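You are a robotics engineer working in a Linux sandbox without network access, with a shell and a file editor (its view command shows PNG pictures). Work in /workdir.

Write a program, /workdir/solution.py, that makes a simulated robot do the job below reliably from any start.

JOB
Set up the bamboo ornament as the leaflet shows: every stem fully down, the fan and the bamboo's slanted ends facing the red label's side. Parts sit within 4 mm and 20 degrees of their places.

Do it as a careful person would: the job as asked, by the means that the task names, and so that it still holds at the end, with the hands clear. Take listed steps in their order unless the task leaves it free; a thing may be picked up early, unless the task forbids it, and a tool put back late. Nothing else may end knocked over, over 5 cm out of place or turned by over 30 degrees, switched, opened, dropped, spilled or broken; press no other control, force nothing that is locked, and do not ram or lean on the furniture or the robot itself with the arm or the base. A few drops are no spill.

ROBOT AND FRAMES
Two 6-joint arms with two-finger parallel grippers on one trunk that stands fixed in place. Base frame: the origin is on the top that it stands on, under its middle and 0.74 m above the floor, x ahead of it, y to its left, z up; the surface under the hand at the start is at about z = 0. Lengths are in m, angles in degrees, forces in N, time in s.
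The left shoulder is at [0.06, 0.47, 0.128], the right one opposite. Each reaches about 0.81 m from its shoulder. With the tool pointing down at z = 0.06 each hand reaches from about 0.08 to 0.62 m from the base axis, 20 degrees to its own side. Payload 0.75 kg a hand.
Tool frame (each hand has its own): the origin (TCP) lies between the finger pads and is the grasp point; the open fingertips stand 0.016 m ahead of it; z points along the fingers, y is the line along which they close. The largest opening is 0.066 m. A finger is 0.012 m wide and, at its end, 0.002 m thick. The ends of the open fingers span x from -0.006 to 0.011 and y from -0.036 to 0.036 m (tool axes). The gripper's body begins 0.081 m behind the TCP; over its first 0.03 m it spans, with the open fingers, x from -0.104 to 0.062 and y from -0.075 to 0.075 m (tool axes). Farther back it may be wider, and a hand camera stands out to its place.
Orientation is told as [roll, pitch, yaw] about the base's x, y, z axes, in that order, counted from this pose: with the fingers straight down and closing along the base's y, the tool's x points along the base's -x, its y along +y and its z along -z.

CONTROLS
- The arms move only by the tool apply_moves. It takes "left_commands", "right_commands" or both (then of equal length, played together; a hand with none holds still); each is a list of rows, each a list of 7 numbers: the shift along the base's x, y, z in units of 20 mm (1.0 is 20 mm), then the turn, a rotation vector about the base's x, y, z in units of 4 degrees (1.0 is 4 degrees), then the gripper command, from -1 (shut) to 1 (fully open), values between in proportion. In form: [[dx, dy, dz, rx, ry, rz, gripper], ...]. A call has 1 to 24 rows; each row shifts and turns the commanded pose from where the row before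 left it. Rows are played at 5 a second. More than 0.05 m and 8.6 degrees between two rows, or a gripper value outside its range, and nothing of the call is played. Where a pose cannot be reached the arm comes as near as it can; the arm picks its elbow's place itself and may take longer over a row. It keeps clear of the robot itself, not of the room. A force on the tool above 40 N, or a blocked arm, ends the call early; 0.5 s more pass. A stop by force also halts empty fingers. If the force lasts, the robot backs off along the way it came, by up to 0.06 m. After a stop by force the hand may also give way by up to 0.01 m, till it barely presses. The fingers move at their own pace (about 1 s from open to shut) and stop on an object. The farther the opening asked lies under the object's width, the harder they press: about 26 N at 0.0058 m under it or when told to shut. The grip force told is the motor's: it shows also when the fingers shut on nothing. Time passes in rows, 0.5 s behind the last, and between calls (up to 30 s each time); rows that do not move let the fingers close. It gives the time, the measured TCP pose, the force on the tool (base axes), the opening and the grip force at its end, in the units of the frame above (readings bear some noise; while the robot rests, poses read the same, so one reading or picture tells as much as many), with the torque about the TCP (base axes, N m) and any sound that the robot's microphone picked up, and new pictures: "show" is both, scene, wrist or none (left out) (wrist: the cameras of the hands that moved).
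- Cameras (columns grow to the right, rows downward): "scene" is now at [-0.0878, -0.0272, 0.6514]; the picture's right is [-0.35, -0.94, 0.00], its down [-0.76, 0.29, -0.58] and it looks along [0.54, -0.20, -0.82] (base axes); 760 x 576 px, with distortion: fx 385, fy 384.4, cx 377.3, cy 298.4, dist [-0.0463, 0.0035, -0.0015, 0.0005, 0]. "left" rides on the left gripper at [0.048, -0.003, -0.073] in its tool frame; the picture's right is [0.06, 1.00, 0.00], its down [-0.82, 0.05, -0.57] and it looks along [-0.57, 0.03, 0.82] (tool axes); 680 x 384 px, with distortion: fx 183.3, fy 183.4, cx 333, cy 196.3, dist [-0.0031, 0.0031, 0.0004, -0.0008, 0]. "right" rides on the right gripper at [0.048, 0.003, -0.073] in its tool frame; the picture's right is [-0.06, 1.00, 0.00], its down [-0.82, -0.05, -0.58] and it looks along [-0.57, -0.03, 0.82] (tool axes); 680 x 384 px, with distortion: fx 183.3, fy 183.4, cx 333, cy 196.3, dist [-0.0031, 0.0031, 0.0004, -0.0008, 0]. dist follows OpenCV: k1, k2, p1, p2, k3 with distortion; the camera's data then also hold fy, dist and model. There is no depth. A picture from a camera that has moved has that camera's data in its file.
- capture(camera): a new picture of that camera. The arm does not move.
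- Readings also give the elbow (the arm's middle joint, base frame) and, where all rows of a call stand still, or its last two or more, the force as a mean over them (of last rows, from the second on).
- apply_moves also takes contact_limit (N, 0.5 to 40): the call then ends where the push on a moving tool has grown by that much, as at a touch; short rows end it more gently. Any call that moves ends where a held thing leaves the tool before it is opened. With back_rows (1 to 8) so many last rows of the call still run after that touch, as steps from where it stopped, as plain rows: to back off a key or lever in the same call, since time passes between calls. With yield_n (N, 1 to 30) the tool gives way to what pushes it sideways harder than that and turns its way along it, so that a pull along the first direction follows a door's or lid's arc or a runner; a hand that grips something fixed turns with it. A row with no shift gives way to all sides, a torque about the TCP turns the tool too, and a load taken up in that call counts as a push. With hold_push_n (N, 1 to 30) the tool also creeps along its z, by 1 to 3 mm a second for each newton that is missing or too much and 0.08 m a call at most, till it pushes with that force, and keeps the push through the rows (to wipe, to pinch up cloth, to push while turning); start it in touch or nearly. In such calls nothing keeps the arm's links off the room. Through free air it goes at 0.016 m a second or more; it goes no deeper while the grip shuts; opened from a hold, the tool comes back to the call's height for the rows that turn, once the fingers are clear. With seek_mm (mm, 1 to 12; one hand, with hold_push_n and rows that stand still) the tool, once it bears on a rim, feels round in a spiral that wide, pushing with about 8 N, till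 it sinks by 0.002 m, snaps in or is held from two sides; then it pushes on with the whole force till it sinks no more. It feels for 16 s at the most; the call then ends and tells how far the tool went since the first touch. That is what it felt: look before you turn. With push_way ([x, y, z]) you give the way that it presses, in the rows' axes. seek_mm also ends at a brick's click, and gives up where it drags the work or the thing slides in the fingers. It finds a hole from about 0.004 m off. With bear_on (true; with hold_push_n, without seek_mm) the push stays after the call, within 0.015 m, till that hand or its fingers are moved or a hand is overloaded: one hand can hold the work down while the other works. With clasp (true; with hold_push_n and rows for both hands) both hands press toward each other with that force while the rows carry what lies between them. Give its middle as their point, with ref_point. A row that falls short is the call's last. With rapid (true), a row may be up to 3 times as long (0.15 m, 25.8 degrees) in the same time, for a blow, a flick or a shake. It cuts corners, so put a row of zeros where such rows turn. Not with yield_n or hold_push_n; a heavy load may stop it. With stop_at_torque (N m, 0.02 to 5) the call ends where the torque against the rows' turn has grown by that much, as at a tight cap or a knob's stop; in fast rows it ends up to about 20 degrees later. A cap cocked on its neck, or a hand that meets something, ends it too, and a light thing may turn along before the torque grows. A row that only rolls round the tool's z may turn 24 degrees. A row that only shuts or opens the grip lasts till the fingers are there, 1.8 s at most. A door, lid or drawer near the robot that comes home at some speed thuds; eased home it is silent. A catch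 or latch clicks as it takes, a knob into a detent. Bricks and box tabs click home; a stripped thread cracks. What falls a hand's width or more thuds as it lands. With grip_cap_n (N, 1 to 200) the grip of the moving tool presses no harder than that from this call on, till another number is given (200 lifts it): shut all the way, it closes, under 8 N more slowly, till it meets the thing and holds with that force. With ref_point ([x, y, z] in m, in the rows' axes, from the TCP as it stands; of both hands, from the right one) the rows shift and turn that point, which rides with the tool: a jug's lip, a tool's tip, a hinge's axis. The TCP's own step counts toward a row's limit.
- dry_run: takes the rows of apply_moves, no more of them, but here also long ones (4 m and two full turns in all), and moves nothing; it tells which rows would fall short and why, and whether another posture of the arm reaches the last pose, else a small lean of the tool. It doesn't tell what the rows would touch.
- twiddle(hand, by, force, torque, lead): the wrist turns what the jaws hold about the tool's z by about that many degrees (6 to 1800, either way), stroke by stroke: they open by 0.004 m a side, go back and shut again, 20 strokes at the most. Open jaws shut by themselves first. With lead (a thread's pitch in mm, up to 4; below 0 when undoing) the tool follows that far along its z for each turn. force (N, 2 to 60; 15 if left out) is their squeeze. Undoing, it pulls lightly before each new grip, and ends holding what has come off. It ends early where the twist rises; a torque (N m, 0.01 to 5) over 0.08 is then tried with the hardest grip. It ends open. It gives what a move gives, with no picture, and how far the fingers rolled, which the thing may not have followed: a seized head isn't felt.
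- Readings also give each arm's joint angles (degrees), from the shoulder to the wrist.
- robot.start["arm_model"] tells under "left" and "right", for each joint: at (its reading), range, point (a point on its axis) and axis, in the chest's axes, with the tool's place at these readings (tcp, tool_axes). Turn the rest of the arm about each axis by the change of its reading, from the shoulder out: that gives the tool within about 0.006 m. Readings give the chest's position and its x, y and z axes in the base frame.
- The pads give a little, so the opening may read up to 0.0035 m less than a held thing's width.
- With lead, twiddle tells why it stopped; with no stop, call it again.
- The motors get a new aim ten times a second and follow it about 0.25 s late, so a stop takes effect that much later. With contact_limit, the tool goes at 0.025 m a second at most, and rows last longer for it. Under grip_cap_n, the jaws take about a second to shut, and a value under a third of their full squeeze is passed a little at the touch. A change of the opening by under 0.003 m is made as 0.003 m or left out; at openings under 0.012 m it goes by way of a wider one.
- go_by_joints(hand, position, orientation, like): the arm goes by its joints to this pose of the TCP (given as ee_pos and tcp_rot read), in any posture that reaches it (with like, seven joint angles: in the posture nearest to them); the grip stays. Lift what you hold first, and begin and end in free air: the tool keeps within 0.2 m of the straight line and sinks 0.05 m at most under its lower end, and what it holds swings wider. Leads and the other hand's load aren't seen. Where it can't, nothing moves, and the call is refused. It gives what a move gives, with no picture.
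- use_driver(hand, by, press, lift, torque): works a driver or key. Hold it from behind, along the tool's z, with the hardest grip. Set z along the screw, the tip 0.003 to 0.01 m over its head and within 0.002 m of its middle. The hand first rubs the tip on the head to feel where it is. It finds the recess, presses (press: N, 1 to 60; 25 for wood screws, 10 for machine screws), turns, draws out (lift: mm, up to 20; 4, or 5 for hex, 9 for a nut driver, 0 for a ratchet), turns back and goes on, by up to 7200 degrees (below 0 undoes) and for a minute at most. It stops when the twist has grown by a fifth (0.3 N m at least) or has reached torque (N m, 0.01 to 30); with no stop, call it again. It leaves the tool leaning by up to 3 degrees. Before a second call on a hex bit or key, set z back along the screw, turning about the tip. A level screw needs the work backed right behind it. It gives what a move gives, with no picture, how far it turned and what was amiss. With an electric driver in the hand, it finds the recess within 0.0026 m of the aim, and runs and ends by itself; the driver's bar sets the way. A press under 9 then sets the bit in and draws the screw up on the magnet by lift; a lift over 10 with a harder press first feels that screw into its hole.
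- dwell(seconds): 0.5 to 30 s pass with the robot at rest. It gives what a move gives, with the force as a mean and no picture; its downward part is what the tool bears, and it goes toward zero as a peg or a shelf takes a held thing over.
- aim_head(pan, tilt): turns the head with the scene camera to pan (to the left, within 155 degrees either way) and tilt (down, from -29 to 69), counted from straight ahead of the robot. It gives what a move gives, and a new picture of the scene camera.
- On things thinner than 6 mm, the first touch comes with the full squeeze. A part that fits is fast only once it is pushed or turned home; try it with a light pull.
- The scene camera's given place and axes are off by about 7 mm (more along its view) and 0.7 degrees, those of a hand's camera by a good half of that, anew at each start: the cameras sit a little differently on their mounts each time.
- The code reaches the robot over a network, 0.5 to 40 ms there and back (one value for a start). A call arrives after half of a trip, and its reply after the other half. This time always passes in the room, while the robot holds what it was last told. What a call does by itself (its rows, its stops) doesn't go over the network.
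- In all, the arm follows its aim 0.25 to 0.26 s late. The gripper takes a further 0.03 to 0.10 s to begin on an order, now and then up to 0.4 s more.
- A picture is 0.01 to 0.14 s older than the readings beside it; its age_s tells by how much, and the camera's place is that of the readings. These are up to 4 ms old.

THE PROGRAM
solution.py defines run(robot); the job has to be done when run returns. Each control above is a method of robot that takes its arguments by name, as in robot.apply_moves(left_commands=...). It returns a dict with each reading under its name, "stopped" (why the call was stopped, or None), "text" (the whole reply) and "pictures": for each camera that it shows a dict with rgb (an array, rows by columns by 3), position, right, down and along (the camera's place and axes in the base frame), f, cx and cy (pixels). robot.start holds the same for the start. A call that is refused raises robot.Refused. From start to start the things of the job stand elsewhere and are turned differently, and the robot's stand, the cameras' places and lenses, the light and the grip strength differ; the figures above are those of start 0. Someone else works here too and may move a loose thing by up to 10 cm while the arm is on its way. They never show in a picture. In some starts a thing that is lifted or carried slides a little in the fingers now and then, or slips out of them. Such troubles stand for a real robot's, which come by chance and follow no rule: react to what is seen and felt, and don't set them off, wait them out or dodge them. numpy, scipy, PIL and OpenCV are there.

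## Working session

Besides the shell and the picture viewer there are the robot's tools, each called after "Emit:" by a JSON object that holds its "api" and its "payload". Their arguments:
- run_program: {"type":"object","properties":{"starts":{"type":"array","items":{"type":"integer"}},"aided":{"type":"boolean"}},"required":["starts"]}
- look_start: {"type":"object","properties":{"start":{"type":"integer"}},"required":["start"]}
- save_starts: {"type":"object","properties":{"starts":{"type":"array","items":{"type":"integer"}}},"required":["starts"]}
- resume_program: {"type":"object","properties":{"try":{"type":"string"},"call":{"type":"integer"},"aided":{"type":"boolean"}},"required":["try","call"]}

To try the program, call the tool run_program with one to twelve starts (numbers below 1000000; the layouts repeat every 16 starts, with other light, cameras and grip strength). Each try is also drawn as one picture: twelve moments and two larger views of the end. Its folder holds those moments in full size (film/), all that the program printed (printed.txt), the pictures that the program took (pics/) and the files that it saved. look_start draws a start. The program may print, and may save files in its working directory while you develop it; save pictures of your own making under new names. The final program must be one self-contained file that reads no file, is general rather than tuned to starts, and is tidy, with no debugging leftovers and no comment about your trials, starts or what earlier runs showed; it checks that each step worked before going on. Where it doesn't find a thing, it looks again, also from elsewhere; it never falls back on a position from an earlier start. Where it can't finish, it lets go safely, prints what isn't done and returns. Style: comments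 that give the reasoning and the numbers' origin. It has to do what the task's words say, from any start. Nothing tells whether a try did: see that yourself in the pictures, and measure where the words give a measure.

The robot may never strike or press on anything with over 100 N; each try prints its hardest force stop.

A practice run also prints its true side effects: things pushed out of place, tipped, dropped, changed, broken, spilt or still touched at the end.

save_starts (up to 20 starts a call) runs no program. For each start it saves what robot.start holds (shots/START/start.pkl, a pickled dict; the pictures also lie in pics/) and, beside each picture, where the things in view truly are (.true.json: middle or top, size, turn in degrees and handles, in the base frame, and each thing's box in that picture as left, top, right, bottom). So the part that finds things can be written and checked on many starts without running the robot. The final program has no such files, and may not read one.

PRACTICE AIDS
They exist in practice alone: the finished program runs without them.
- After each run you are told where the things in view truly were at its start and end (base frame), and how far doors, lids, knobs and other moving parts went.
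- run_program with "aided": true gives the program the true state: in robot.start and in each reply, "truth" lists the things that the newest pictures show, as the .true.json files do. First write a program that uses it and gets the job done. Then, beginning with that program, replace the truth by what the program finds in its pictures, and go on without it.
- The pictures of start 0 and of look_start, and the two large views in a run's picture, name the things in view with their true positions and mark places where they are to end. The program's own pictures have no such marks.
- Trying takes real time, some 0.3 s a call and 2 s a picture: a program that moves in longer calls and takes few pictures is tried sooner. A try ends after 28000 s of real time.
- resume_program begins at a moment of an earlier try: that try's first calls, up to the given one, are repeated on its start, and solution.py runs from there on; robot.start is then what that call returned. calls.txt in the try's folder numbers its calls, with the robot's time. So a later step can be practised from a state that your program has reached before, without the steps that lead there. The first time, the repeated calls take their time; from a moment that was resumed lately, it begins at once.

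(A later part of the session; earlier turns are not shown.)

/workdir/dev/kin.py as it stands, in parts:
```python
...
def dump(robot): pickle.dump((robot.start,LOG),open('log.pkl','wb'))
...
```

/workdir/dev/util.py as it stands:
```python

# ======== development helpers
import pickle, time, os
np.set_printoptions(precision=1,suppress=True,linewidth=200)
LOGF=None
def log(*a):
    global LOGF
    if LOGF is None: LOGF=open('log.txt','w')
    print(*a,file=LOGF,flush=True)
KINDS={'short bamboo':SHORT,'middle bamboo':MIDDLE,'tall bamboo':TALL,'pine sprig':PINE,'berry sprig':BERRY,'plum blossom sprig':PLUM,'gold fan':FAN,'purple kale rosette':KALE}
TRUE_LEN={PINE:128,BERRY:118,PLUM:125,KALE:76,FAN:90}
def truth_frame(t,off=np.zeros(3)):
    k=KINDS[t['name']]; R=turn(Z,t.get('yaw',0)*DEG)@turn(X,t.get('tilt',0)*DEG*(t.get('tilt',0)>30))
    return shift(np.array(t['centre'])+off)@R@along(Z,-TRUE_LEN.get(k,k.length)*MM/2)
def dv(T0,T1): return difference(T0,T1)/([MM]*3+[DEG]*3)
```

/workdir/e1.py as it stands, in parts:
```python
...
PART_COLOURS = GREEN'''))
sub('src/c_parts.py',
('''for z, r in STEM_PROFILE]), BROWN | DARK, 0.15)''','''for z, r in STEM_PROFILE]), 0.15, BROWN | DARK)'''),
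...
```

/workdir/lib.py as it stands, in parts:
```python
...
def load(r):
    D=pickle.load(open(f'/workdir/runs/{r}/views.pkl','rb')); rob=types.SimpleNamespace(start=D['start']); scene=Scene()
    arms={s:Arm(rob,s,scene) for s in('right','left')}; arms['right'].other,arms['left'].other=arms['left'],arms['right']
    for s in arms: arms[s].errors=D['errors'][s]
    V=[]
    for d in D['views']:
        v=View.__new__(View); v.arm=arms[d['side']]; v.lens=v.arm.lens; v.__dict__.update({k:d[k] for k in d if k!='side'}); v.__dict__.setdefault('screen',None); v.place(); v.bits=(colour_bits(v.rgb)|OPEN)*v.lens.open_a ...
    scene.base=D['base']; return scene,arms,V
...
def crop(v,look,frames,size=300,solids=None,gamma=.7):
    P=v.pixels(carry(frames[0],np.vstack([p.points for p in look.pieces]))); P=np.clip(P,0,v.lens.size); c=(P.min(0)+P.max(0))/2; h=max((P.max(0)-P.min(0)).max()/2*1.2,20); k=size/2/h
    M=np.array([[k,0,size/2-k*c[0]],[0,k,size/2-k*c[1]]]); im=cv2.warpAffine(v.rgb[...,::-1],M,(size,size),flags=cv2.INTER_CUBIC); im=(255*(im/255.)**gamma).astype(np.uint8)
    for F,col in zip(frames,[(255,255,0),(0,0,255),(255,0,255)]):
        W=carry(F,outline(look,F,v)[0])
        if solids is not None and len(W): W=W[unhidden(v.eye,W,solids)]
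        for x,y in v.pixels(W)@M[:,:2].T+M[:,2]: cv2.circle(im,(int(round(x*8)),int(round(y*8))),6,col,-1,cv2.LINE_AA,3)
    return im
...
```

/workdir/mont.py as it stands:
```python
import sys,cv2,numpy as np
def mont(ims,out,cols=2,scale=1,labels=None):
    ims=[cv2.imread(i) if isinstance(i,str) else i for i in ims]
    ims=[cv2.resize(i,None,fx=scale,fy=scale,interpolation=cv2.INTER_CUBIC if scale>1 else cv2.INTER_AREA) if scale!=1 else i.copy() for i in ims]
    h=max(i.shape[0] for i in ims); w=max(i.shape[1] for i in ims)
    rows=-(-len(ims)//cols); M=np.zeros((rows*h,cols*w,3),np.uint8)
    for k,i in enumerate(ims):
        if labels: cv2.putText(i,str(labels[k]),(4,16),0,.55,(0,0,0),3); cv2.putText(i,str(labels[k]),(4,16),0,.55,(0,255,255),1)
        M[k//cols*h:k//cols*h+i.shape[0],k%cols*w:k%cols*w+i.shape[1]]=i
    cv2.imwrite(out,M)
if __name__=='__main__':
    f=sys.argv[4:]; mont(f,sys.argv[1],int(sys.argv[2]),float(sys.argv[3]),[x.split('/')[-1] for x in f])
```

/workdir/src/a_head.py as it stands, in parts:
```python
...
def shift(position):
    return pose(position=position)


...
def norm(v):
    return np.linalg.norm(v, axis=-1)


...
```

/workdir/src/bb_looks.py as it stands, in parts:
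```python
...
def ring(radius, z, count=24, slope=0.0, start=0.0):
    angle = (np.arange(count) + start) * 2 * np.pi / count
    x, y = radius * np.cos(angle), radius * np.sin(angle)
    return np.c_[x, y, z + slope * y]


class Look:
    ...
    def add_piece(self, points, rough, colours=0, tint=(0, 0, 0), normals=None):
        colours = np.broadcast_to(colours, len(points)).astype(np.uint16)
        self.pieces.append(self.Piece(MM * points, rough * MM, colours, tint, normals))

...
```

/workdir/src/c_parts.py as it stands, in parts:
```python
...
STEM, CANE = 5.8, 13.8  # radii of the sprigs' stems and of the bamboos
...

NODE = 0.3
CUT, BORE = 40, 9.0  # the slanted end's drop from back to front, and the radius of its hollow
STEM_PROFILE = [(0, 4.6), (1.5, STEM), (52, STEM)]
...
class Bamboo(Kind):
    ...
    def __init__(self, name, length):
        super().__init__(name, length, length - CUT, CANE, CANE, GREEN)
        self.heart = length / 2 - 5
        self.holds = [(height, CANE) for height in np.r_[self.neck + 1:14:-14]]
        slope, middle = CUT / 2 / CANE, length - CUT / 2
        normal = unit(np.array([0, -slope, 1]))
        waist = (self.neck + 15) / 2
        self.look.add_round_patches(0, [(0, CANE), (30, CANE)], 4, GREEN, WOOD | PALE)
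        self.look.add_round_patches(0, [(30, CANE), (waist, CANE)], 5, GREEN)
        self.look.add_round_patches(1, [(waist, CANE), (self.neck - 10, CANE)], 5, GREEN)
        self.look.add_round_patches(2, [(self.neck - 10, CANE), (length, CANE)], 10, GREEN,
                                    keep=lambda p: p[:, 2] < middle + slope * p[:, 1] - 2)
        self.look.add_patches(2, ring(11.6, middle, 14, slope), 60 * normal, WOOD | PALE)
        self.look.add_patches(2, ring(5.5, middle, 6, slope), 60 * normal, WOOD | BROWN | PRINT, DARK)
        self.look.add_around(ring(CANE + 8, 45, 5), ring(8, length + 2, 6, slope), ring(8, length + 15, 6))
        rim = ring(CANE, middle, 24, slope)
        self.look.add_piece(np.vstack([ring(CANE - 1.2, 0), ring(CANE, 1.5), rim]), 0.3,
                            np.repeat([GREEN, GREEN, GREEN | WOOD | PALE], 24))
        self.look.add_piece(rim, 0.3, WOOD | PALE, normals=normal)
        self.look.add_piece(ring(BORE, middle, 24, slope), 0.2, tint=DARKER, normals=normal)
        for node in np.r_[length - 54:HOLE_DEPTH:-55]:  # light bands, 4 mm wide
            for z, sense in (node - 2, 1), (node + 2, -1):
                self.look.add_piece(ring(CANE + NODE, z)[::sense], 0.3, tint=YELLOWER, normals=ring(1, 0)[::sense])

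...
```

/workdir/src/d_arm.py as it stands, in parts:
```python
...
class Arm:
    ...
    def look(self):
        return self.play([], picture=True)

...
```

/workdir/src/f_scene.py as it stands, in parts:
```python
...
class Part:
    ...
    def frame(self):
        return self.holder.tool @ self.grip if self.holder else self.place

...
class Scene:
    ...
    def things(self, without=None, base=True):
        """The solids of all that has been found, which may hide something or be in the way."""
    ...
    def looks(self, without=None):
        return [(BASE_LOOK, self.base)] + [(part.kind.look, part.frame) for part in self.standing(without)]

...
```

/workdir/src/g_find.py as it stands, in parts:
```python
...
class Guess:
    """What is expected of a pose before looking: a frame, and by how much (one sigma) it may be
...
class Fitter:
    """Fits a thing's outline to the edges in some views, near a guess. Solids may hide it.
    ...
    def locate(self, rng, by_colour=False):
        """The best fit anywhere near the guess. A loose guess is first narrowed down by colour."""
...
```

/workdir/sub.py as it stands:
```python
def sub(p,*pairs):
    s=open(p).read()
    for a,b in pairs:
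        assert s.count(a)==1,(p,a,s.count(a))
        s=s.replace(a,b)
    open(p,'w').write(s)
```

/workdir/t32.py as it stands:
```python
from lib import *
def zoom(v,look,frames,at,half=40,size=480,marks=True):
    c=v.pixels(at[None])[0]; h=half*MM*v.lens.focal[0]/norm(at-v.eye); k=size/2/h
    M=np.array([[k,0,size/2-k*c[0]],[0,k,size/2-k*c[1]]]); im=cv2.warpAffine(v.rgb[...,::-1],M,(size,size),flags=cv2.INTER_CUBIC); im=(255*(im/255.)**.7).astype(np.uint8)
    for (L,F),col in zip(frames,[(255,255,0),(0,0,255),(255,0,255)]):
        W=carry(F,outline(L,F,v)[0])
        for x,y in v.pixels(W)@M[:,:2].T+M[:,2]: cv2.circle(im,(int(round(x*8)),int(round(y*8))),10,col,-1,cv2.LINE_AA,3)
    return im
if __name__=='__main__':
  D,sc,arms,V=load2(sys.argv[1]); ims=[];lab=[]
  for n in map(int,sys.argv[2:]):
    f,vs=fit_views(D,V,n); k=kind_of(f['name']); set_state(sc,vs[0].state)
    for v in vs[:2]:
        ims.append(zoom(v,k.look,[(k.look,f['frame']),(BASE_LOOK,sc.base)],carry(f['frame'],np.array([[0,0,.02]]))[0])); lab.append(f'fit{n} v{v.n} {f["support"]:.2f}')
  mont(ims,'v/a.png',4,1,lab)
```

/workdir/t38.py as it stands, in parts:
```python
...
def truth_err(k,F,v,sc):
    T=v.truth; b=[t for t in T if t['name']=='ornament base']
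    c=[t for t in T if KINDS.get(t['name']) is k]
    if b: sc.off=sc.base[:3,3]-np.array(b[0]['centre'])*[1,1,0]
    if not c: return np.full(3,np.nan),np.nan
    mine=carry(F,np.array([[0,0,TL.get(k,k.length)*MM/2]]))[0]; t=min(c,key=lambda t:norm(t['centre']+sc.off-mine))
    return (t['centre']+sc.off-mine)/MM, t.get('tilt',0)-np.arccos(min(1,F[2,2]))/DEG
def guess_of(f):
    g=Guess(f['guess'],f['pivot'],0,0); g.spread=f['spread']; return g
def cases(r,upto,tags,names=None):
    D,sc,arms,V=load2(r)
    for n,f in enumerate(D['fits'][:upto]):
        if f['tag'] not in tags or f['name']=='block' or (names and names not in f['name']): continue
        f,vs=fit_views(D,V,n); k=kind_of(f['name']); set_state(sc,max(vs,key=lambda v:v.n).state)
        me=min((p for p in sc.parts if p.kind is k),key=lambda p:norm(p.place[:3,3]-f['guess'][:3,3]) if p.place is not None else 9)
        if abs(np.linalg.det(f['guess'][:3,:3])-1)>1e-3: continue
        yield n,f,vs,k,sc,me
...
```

```bash
cd /workdir && cat > e2.py <<'EOF'
from sub import sub
sub('src/c_parts.py',
('''NODE = 0.3
CUT, BORE = 40, 9.0''','''CUT, BORE = 40, 9.3'''),
('slope, middle = CUT / 2 / CANE, length - CUT / 2','slope, middle = 1.48, length - CUT / 2'),
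('''        self.look.add_piece(np.vstack([ring(CANE - 1.2, 0), ring(CANE, 1.5), rim]), 0.3,
''','''        self.look.add_piece(np.vstack([ring(CANE - 1.4, 0), ring(CANE - 0.2, 1.5), rim]), 0.3,
'''),
('ring(CANE + NODE, z)','ring(CANE, z)'))
EOF
python e2.py; cat > t40.py <<'EOF'
from t38 import *
ims=[];lab=[]
show=set(map(int,sys.argv[2:]))
for n,f,vs,k,sc,me in cases(sys.argv[1],999,('insert','pick','inspect')):
    if n not in show: continue
    F=Fitter(k.look,guess_of(f),vs,sc.things(me),sc.looks(me)); fit=F.locate(sc.rng)
    for v in vs[:2]: ims.append(crop(v,k.look,[fit.frame],480,sc.things(me))); lab.append(f'fit{n} v{v.n} {fit.support:.2f} m{fit.merit:.2f}')
mont(ims,'v/a.png',4,1,lab)
EOF
python t40.py 012_start15 50 55 60 89
```

```text
(no output)
```

View /workdir/v/a.png

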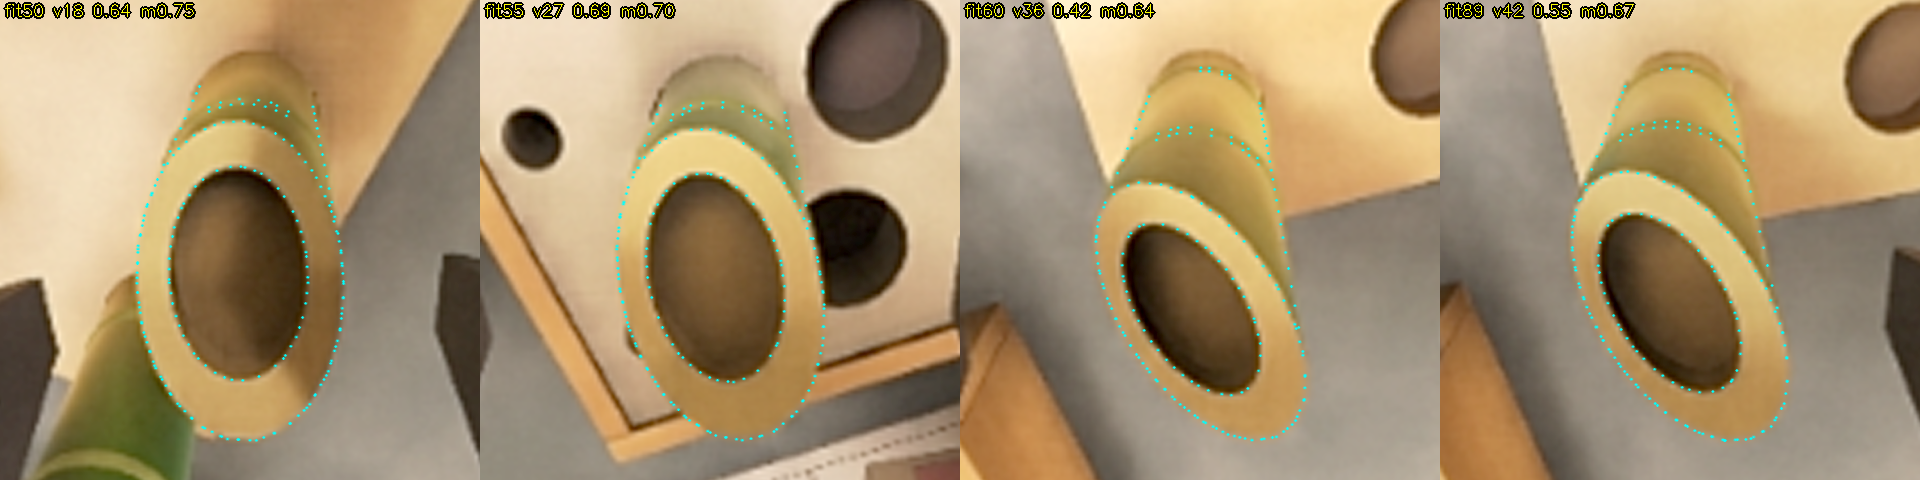

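```bash
cd /workdir && cat > t41.py <<'EOF'
from t38 import *
import lib
np.set_printoptions(precision=2)
r,u=sys.argv[1],int(sys.argv[2]); rng=np.random.default_rng(1); out=[]
for n,f,vs,k,sc,me in cases(r,u,('insert','pick')):
    g=guess_of(f); t=Fitter(k.look,g,vs,sc.things(me),sc.looks(me)).locate(rng); e,_=truth_err(k,t.frame,vs[-1],sc); fl=[]
    for _ in range(2):
        a=rng.uniform(0,6.3); S=shift(rng.uniform(.025,.07)*np.array([np.cos(a),np.sin(a),0])); h=Guess(S@g.frame,S@g.pivot,0,0); h.spread=g.spread
        x=Fitter(k.look,h,vs,sc.things(me),sc.looks(me)).locate(rng)
        if norm(x.frame[:3,3]-t.frame[:3,3])>.012 and x.count>30: fl.append((x.support,x.merit))
    out.append((k.name.split()[-1] if k.faces==1 else k.name,len(vs),t.support,t.merit,norm(e),fl,n,t.count))
pickle.dump(out,open(f'v/t41_{r}.pkl','wb'))
EOF
cat > t42.py <<'EOF'
import pickle,glob,numpy as np
np.set_printoptions(precision=2,suppress=True,linewidth=200)
O=[o+(f[-6:-4],) for f in glob.glob('v/t41_*.pkl') for o in pickle.load(open(f,'rb'))]
for k in sorted({o[:2] for o in O}):
    T=np.array([o[2:5] for o in O if o[:2]==k and o[4]<4]); F=np.array([x for o in O if o[:2]==k for x in o[5]]).reshape(-1,2)
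    p=lambda a,q: np.percentile(a,q) if len(a) else None
    print(k,len(T),'true sup',p(T[:,0],[0,10,50]),'merit',p(T[:,1],[0,10,50]),'err',p(T[:,2],[50,90]),'| false',len(F),'sup',p(F[:,0],[50,90,100]),'merit',p(F[:,1],[50,90,100])) if len(T) else 0
print([(o[-1],o[6],o[0],round(o[4],1),round(o[3],2),o[7]) for o in O if not o[4]<2.5])
EOF
(OMP_NUM_THREADS=1 python t41.py 012_start0 92 & OMP_NUM_THREADS=1 python t41.py 012_start15 300; wait); python t42.py
```

```text
('bamboo', 1) 9 true sup [0.42 0.52 0.75] merit [0.63 0.65 0.83] err [1.08 1.42] | false 18 sup [0.15 0.32 0.39] merit [0.15 0.28 0.43]
('bamboo', 2) 44 true sup [0.69 0.76 0.81] merit [0.63 0.69 0.89] err [0.98 1.35] | false 91 sup [0.2  0.3  0.49] merit [0.18 0.25 0.62]
('berry sprig', 1) 2 true sup [0.97 0.97 0.98] merit [1.42 1.42 1.43] err [0.8  0.89] | false 3 sup [0.17 0.41 0.48] merit [0.15 0.39 0.44]
('berry sprig', 2) 6 true sup [0.82 0.82 0.89] merit [0.79 0.81 0.95] err [1.16 2.91] | false 9 sup [0.28 0.36 0.38] merit [0.21 0.28 0.31]
('gold fan', 1) 2 true sup [0.94 0.94 0.95] merit [0.91 0.93 1.02] err [0.97 1.16] | false 3 sup [0.15 0.21 0.23] merit [0.13 0.15 0.15]
('gold fan', 2) 8 true sup [0.87 0.87 0.91] merit [0.83 0.84 0.96] err [0.98 1.4 ] | false 14 sup [0.24 0.42 0.53] merit [0.19 0.33 0.4 ]
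('kale rosette', 1) 2 true sup [0.97 0.97 0.98] merit [1.31 1.31 1.33] err [1.64 1.79] | false 4 sup [0.16 0.27 0.3 ] merit [0.18 0.24 0.25]
('kale rosette', 2) 7 true sup [0.85 0.87 0.93] merit [0.75 0.83 1.  ] err [1.   1.04] | false 14 sup [0.32 0.42 0.62] merit [0.2  0.3  0.37]
('pine sprig', 1) 4 true sup [0.85 0.88 0.95] merit [1.03 1.05 1.11] err [1.01 1.75] | false 7 sup [0.21 0.49 0.54] merit [0.2  0.49 0.55]
('pine sprig', 2) 27 true sup [0.76 0.8  0.87] merit [0.63 0.66 0.74] err [1.03 2.59] | false 53 sup [0.52 0.71 0.93] merit [0.38 0.58 0.99]
('plum blossom sprig', 1) 2 true sup [0.83 0.85 0.9 ] merit [0.93 0.95 1.02] err [1.85 2.17] | false 3 sup [0.23 0.26 0.27] merit [0.16 0.2  0.21]
('plum blossom sprig', 2) 7 true sup [0.79 0.82 0.85] merit [0.67 0.67 0.78] err [1.46 1.82] | false 22 sup [0.4  0.57 0.65] merit [0.3  0.41 0.45]
[('t0', 72, 'berry sprig', np.float64(2.7), np.float64(0.97), 126), ('t0', 74, 'berry sprig', np.float64(3.1), np.float64(0.82), 109), ('t0', 78, 'plum blossom sprig', np.float64(4.6), np.float64(0.69), 127), ('15', 101, 'bamboo', np.float64(25.7), np.float64(0.33), 284), ('15', 102, 'bamboo', np.float64(25.4), np.float64(0.37), 256), ('15', 210, 'pine sprig', np.float64(3.9), np.float64(0.65), 126), ('15', 212, 'pine sprig', np.float64(2.8), np.float64(0.72), 126), ('15', 213, 'pine sprig', np.float64(3.5), np.float64(0.75), 133), ('15', 230, 'plum blossom sprig', np.float64(4.2), np.float64(0.9), 195), ('15', 231, 'plum blossom sprig', np.float64(11.5), np.float64(0.67), 194), ('15', 233, 'plum blossom sprig', np.float64(15.5), np.float64(0.74), 184), ('15', 235, 'plum blossom sprig', np.float64(6.2), np.float64(0.7), 194)]
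```

```bash
cd /workdir && sed -n 371,409p runs/012_start15/log.txt | cut -c1-250; python t38.py 012_start15 240 plum | cut -c1-170; python t40.py 012_start15 230 231 233 235
```

```text
[1076 c585 cpu193] fill ================ 6 plum blossom sprig
     first_grasp -> cost 0.6
[1076 c585 cpu194] pick ('right', 'plum blossom sprig', 'h111 t20 d0 az270', 'TRUE-me [-1.  -1.  -0.3] tilt 0/0 yaw -86.0/-0')
      fit#228 plum blossom sprig [159] 0.87/77 [-0.7 -0.5  1.   0.6  0.1  0. ]
       settle [-0.1  0.6 -2.5  0.6 -2.  -0.5] 1 [-1.1  0.5 -0.2 -0.  -0.2  0.2]
       settle [-1.2 -0.6  2.3  0.3 -0.4 -0.1] 0 [-1.2 -0.6  2.3  0.3 -0.4 -0.1]
       shut 23.6 24.1
     pick -> width 23.6 force [-0.5  1.9 -5. ]
     seating -> cost 0.5
[1098 c594 cpu194] insert ('right', 'turned 130')
      base True [ 0.3 -1.3 -0.1]
      fit#229 plum blossom sprig [160, 161] 0.88/205 [ 0.2  0.8 -2.   0.  -0.7  0. ]
     sight -> foot [ 2.9  2.  15.3] axis [-0.3  0.5] TRUE-me [-0.6 -1.4  0.3] tilt 1/1 yaw -44.0/42
       settle [ 2.8  3.8  6.1  0.1 -0.5 -0.2] 2 [-1.2 -1.2 -1.1  0.2  0.1  0.1]
      base True [-0.1 -1.  -0.1]
      fit#230 plum blossom sprig [162, 163] 0.84/199 [-2.   1.1 -1.7  0.1  0.2  0. ]
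     sight -> foot [-0.7  2.  10.7] axis [ 0.1 -0.4] TRUE-me [-0.4 -5.   2.8] tilt 0/0 yaw -44.0/42
     lower (0.7 -1.6 4.7|2.7) (-0.4 -1.0 2.0|2.1) (-0.1 -0.7 -1.3|3.3) (-0.3 -1.1 -2.4|10.4)
      base True [ 0.6 -1.5  0.8]
      fit#231 plum blossom sprig [164, 165] 0.72/189 [-5.6  2.2 -1.7  0.9  1.1  0. ]
     sight -> foot [-2.3  7.3 -4.1] axis [ 0.3 -1.8] TRUE-me [  3.  -13.3   4.7] tilt 0/2 yaw -44.0/42
       settle [ 6.1 -0.5  0.8  0.1  1.5  1.4] 1 [ 0.6  0.2 -0.4 -0.   0.1 -0.2]
      fit#232 block [166, 167] 0.20/244 [ 0.2 -3.1  0.   0.   0.   0.5]
      base False [0. 0. 0.]
      fit#233 plum blossom sprig [166, 167] 0.78/192 [-2.   1.8  1.  -1.  -1.2  0. ]
     sight -> foot [ 0.6 -1.4 13.4] axis [0.1 1.6] TRUE-me [  3.3 -14.4   3.2] tilt 2/2 yaw -42.0/44
     lower (1.2 -1.0 10.9|0.9) (1.3 0.4 9.3|3.3) (0.3 0.1 6.9|2.3) (-0.6 -0.5 1.6|2.6) (-1.0 -1.4 -2.6|3.7) (-1.3 -1.5 -3.2|13.8)
      fit#234 block [168, 169] 0.86/295 [-3.1  0.3  0.   0.   0.   3.7]
      base True [-0.6  3.  -0.8]
      fit#235 plum blossom sprig [168, 169] 0.86/205 [ 8.6 -2.5  3.3 -1.9 -0.9  0. ]
     sight -> foot [  0.9 -14.1   0.5] axis [0.5 3.7] TRUE-me [-1.4 -1.6  0.2] tilt 2/4 yaw -43.0/43
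       settle [-5.6 -4.   2.4  3.1 -2.6 -1.2] 1 [ 0.7  2.7 -1.  -0.1  0.1 -0.9]
      fit#236 plum blossom sprig [170, 171] 0.87/141 [ 1.9 -0.8  0.1  0.4  0.9  0. ]
     sight -> foot [-0.9 -1.6 13.2] axis [ 0.2 -1.2] TRUE-me [-1.3 -0.8 -0.7] tilt 2/1 yaw -44.0/42
     lower (0.1 0.8 12.9|0.5) (-1.1 -2.0 6.0|2.2) (0.0 0.7 4.2|0.6) (-0.6 -0.8 -2.2|4.2) (-0.7 -0.8 -5.6|4.1) (-0.4 -0.8 -9.4|4.0) (-0.2 -0.8 -14.4|5.2) (-0.0 -0.7 -19.8|4.1)
      fit#237 plum blossom sprig [172, 173] 0.83/127 [-1.1 -1.7  3.3  1.  -0.5  0. ]
     sight -> foot [  0.   -0.5 -17.4] axis [-1.3 -1.7] TRUE-me [-0.6 -0.3 -4.1] tilt 3/2 yaw -45.0/41
      fit#238 plum blossom sprig [174, 175] 0.87/142 [0.3 0.  1.9 0.3 0.3 0. ]
     check -> plum blossom sprig True z 1.9 yaw 129.1 TRUE-me [-0.7  0.2 -1.4] tilt 0/0 yaw -46.0/41
228 plum b pick old 0.87 [-0.2 -0.8 -1.3] -1.1 new 0.86/77 m0.94 [-0.2 -0.8 -1.3] -1.1 foot moved [0. 0. 0.] 0.10s
229 plum b inse old 0.88 [-0.9 -0.1  0.3] 0.4 new 0.84/205 m1.00 [-0.9 -0.1  0.1] 0.5 foot moved [0.1 0.2 0.2] 0.27s
230 plum b inse old 0.84 [-0.4 -4.   2.8] -0.4 new 0.79/195 m0.90 [-0.1 -4.2  0. ] -0.5 foot moved [-0.3  0.3  2.8] 0.27s
231 plum b inse old 0.72 [  2.4 -11.8   4.7] -1.9 new 0.71/190 m0.67 [  1.9 -11.7   0.7] -2.6 foot moved [-0.7  0.4  4. ] 0.25s
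233 plum b inse old 0.78 [  3.3 -14.4   3.2] 0.4 new 0.74/184 m0.74 [  3.5 -15.   -1.2] 0.5 foot moved [-0.4  0.7  4.4] 0.24s
235 plum b inse old 0.86 [-0.8 -4.7  0.2] -1.8 new 0.80/194 m0.72 [-0.9 -5.4  2.3] -2.6 foot moved [-0.1 -0.2 -2.1] 0.28s
236 plum b inse old 0.87 [-1.6 -1.1 -0.7] 0.8 new 0.83/139 m0.68 [-1.1 -1.3 -0.5] 0.7 foot moved [ 0.1  0.3 -0.2] 0.21s
237 plum b inse old 0.83 [-0.6 -0.2 -4.1] 0.9 new 0.81/130 m0.68 [-0.9 -0.4 -1.2] 0.4 foot moved [-1.   1.1 -2.9] 0.20s
238 plum b inse old 0.87 [-0.5  0.3 -1.4] -0.4 new 0.88/142 m0.80 [-0.7  0.6 -1.6] -0.6 foot moved [-0.  -0.   0.2] 0.20s
```

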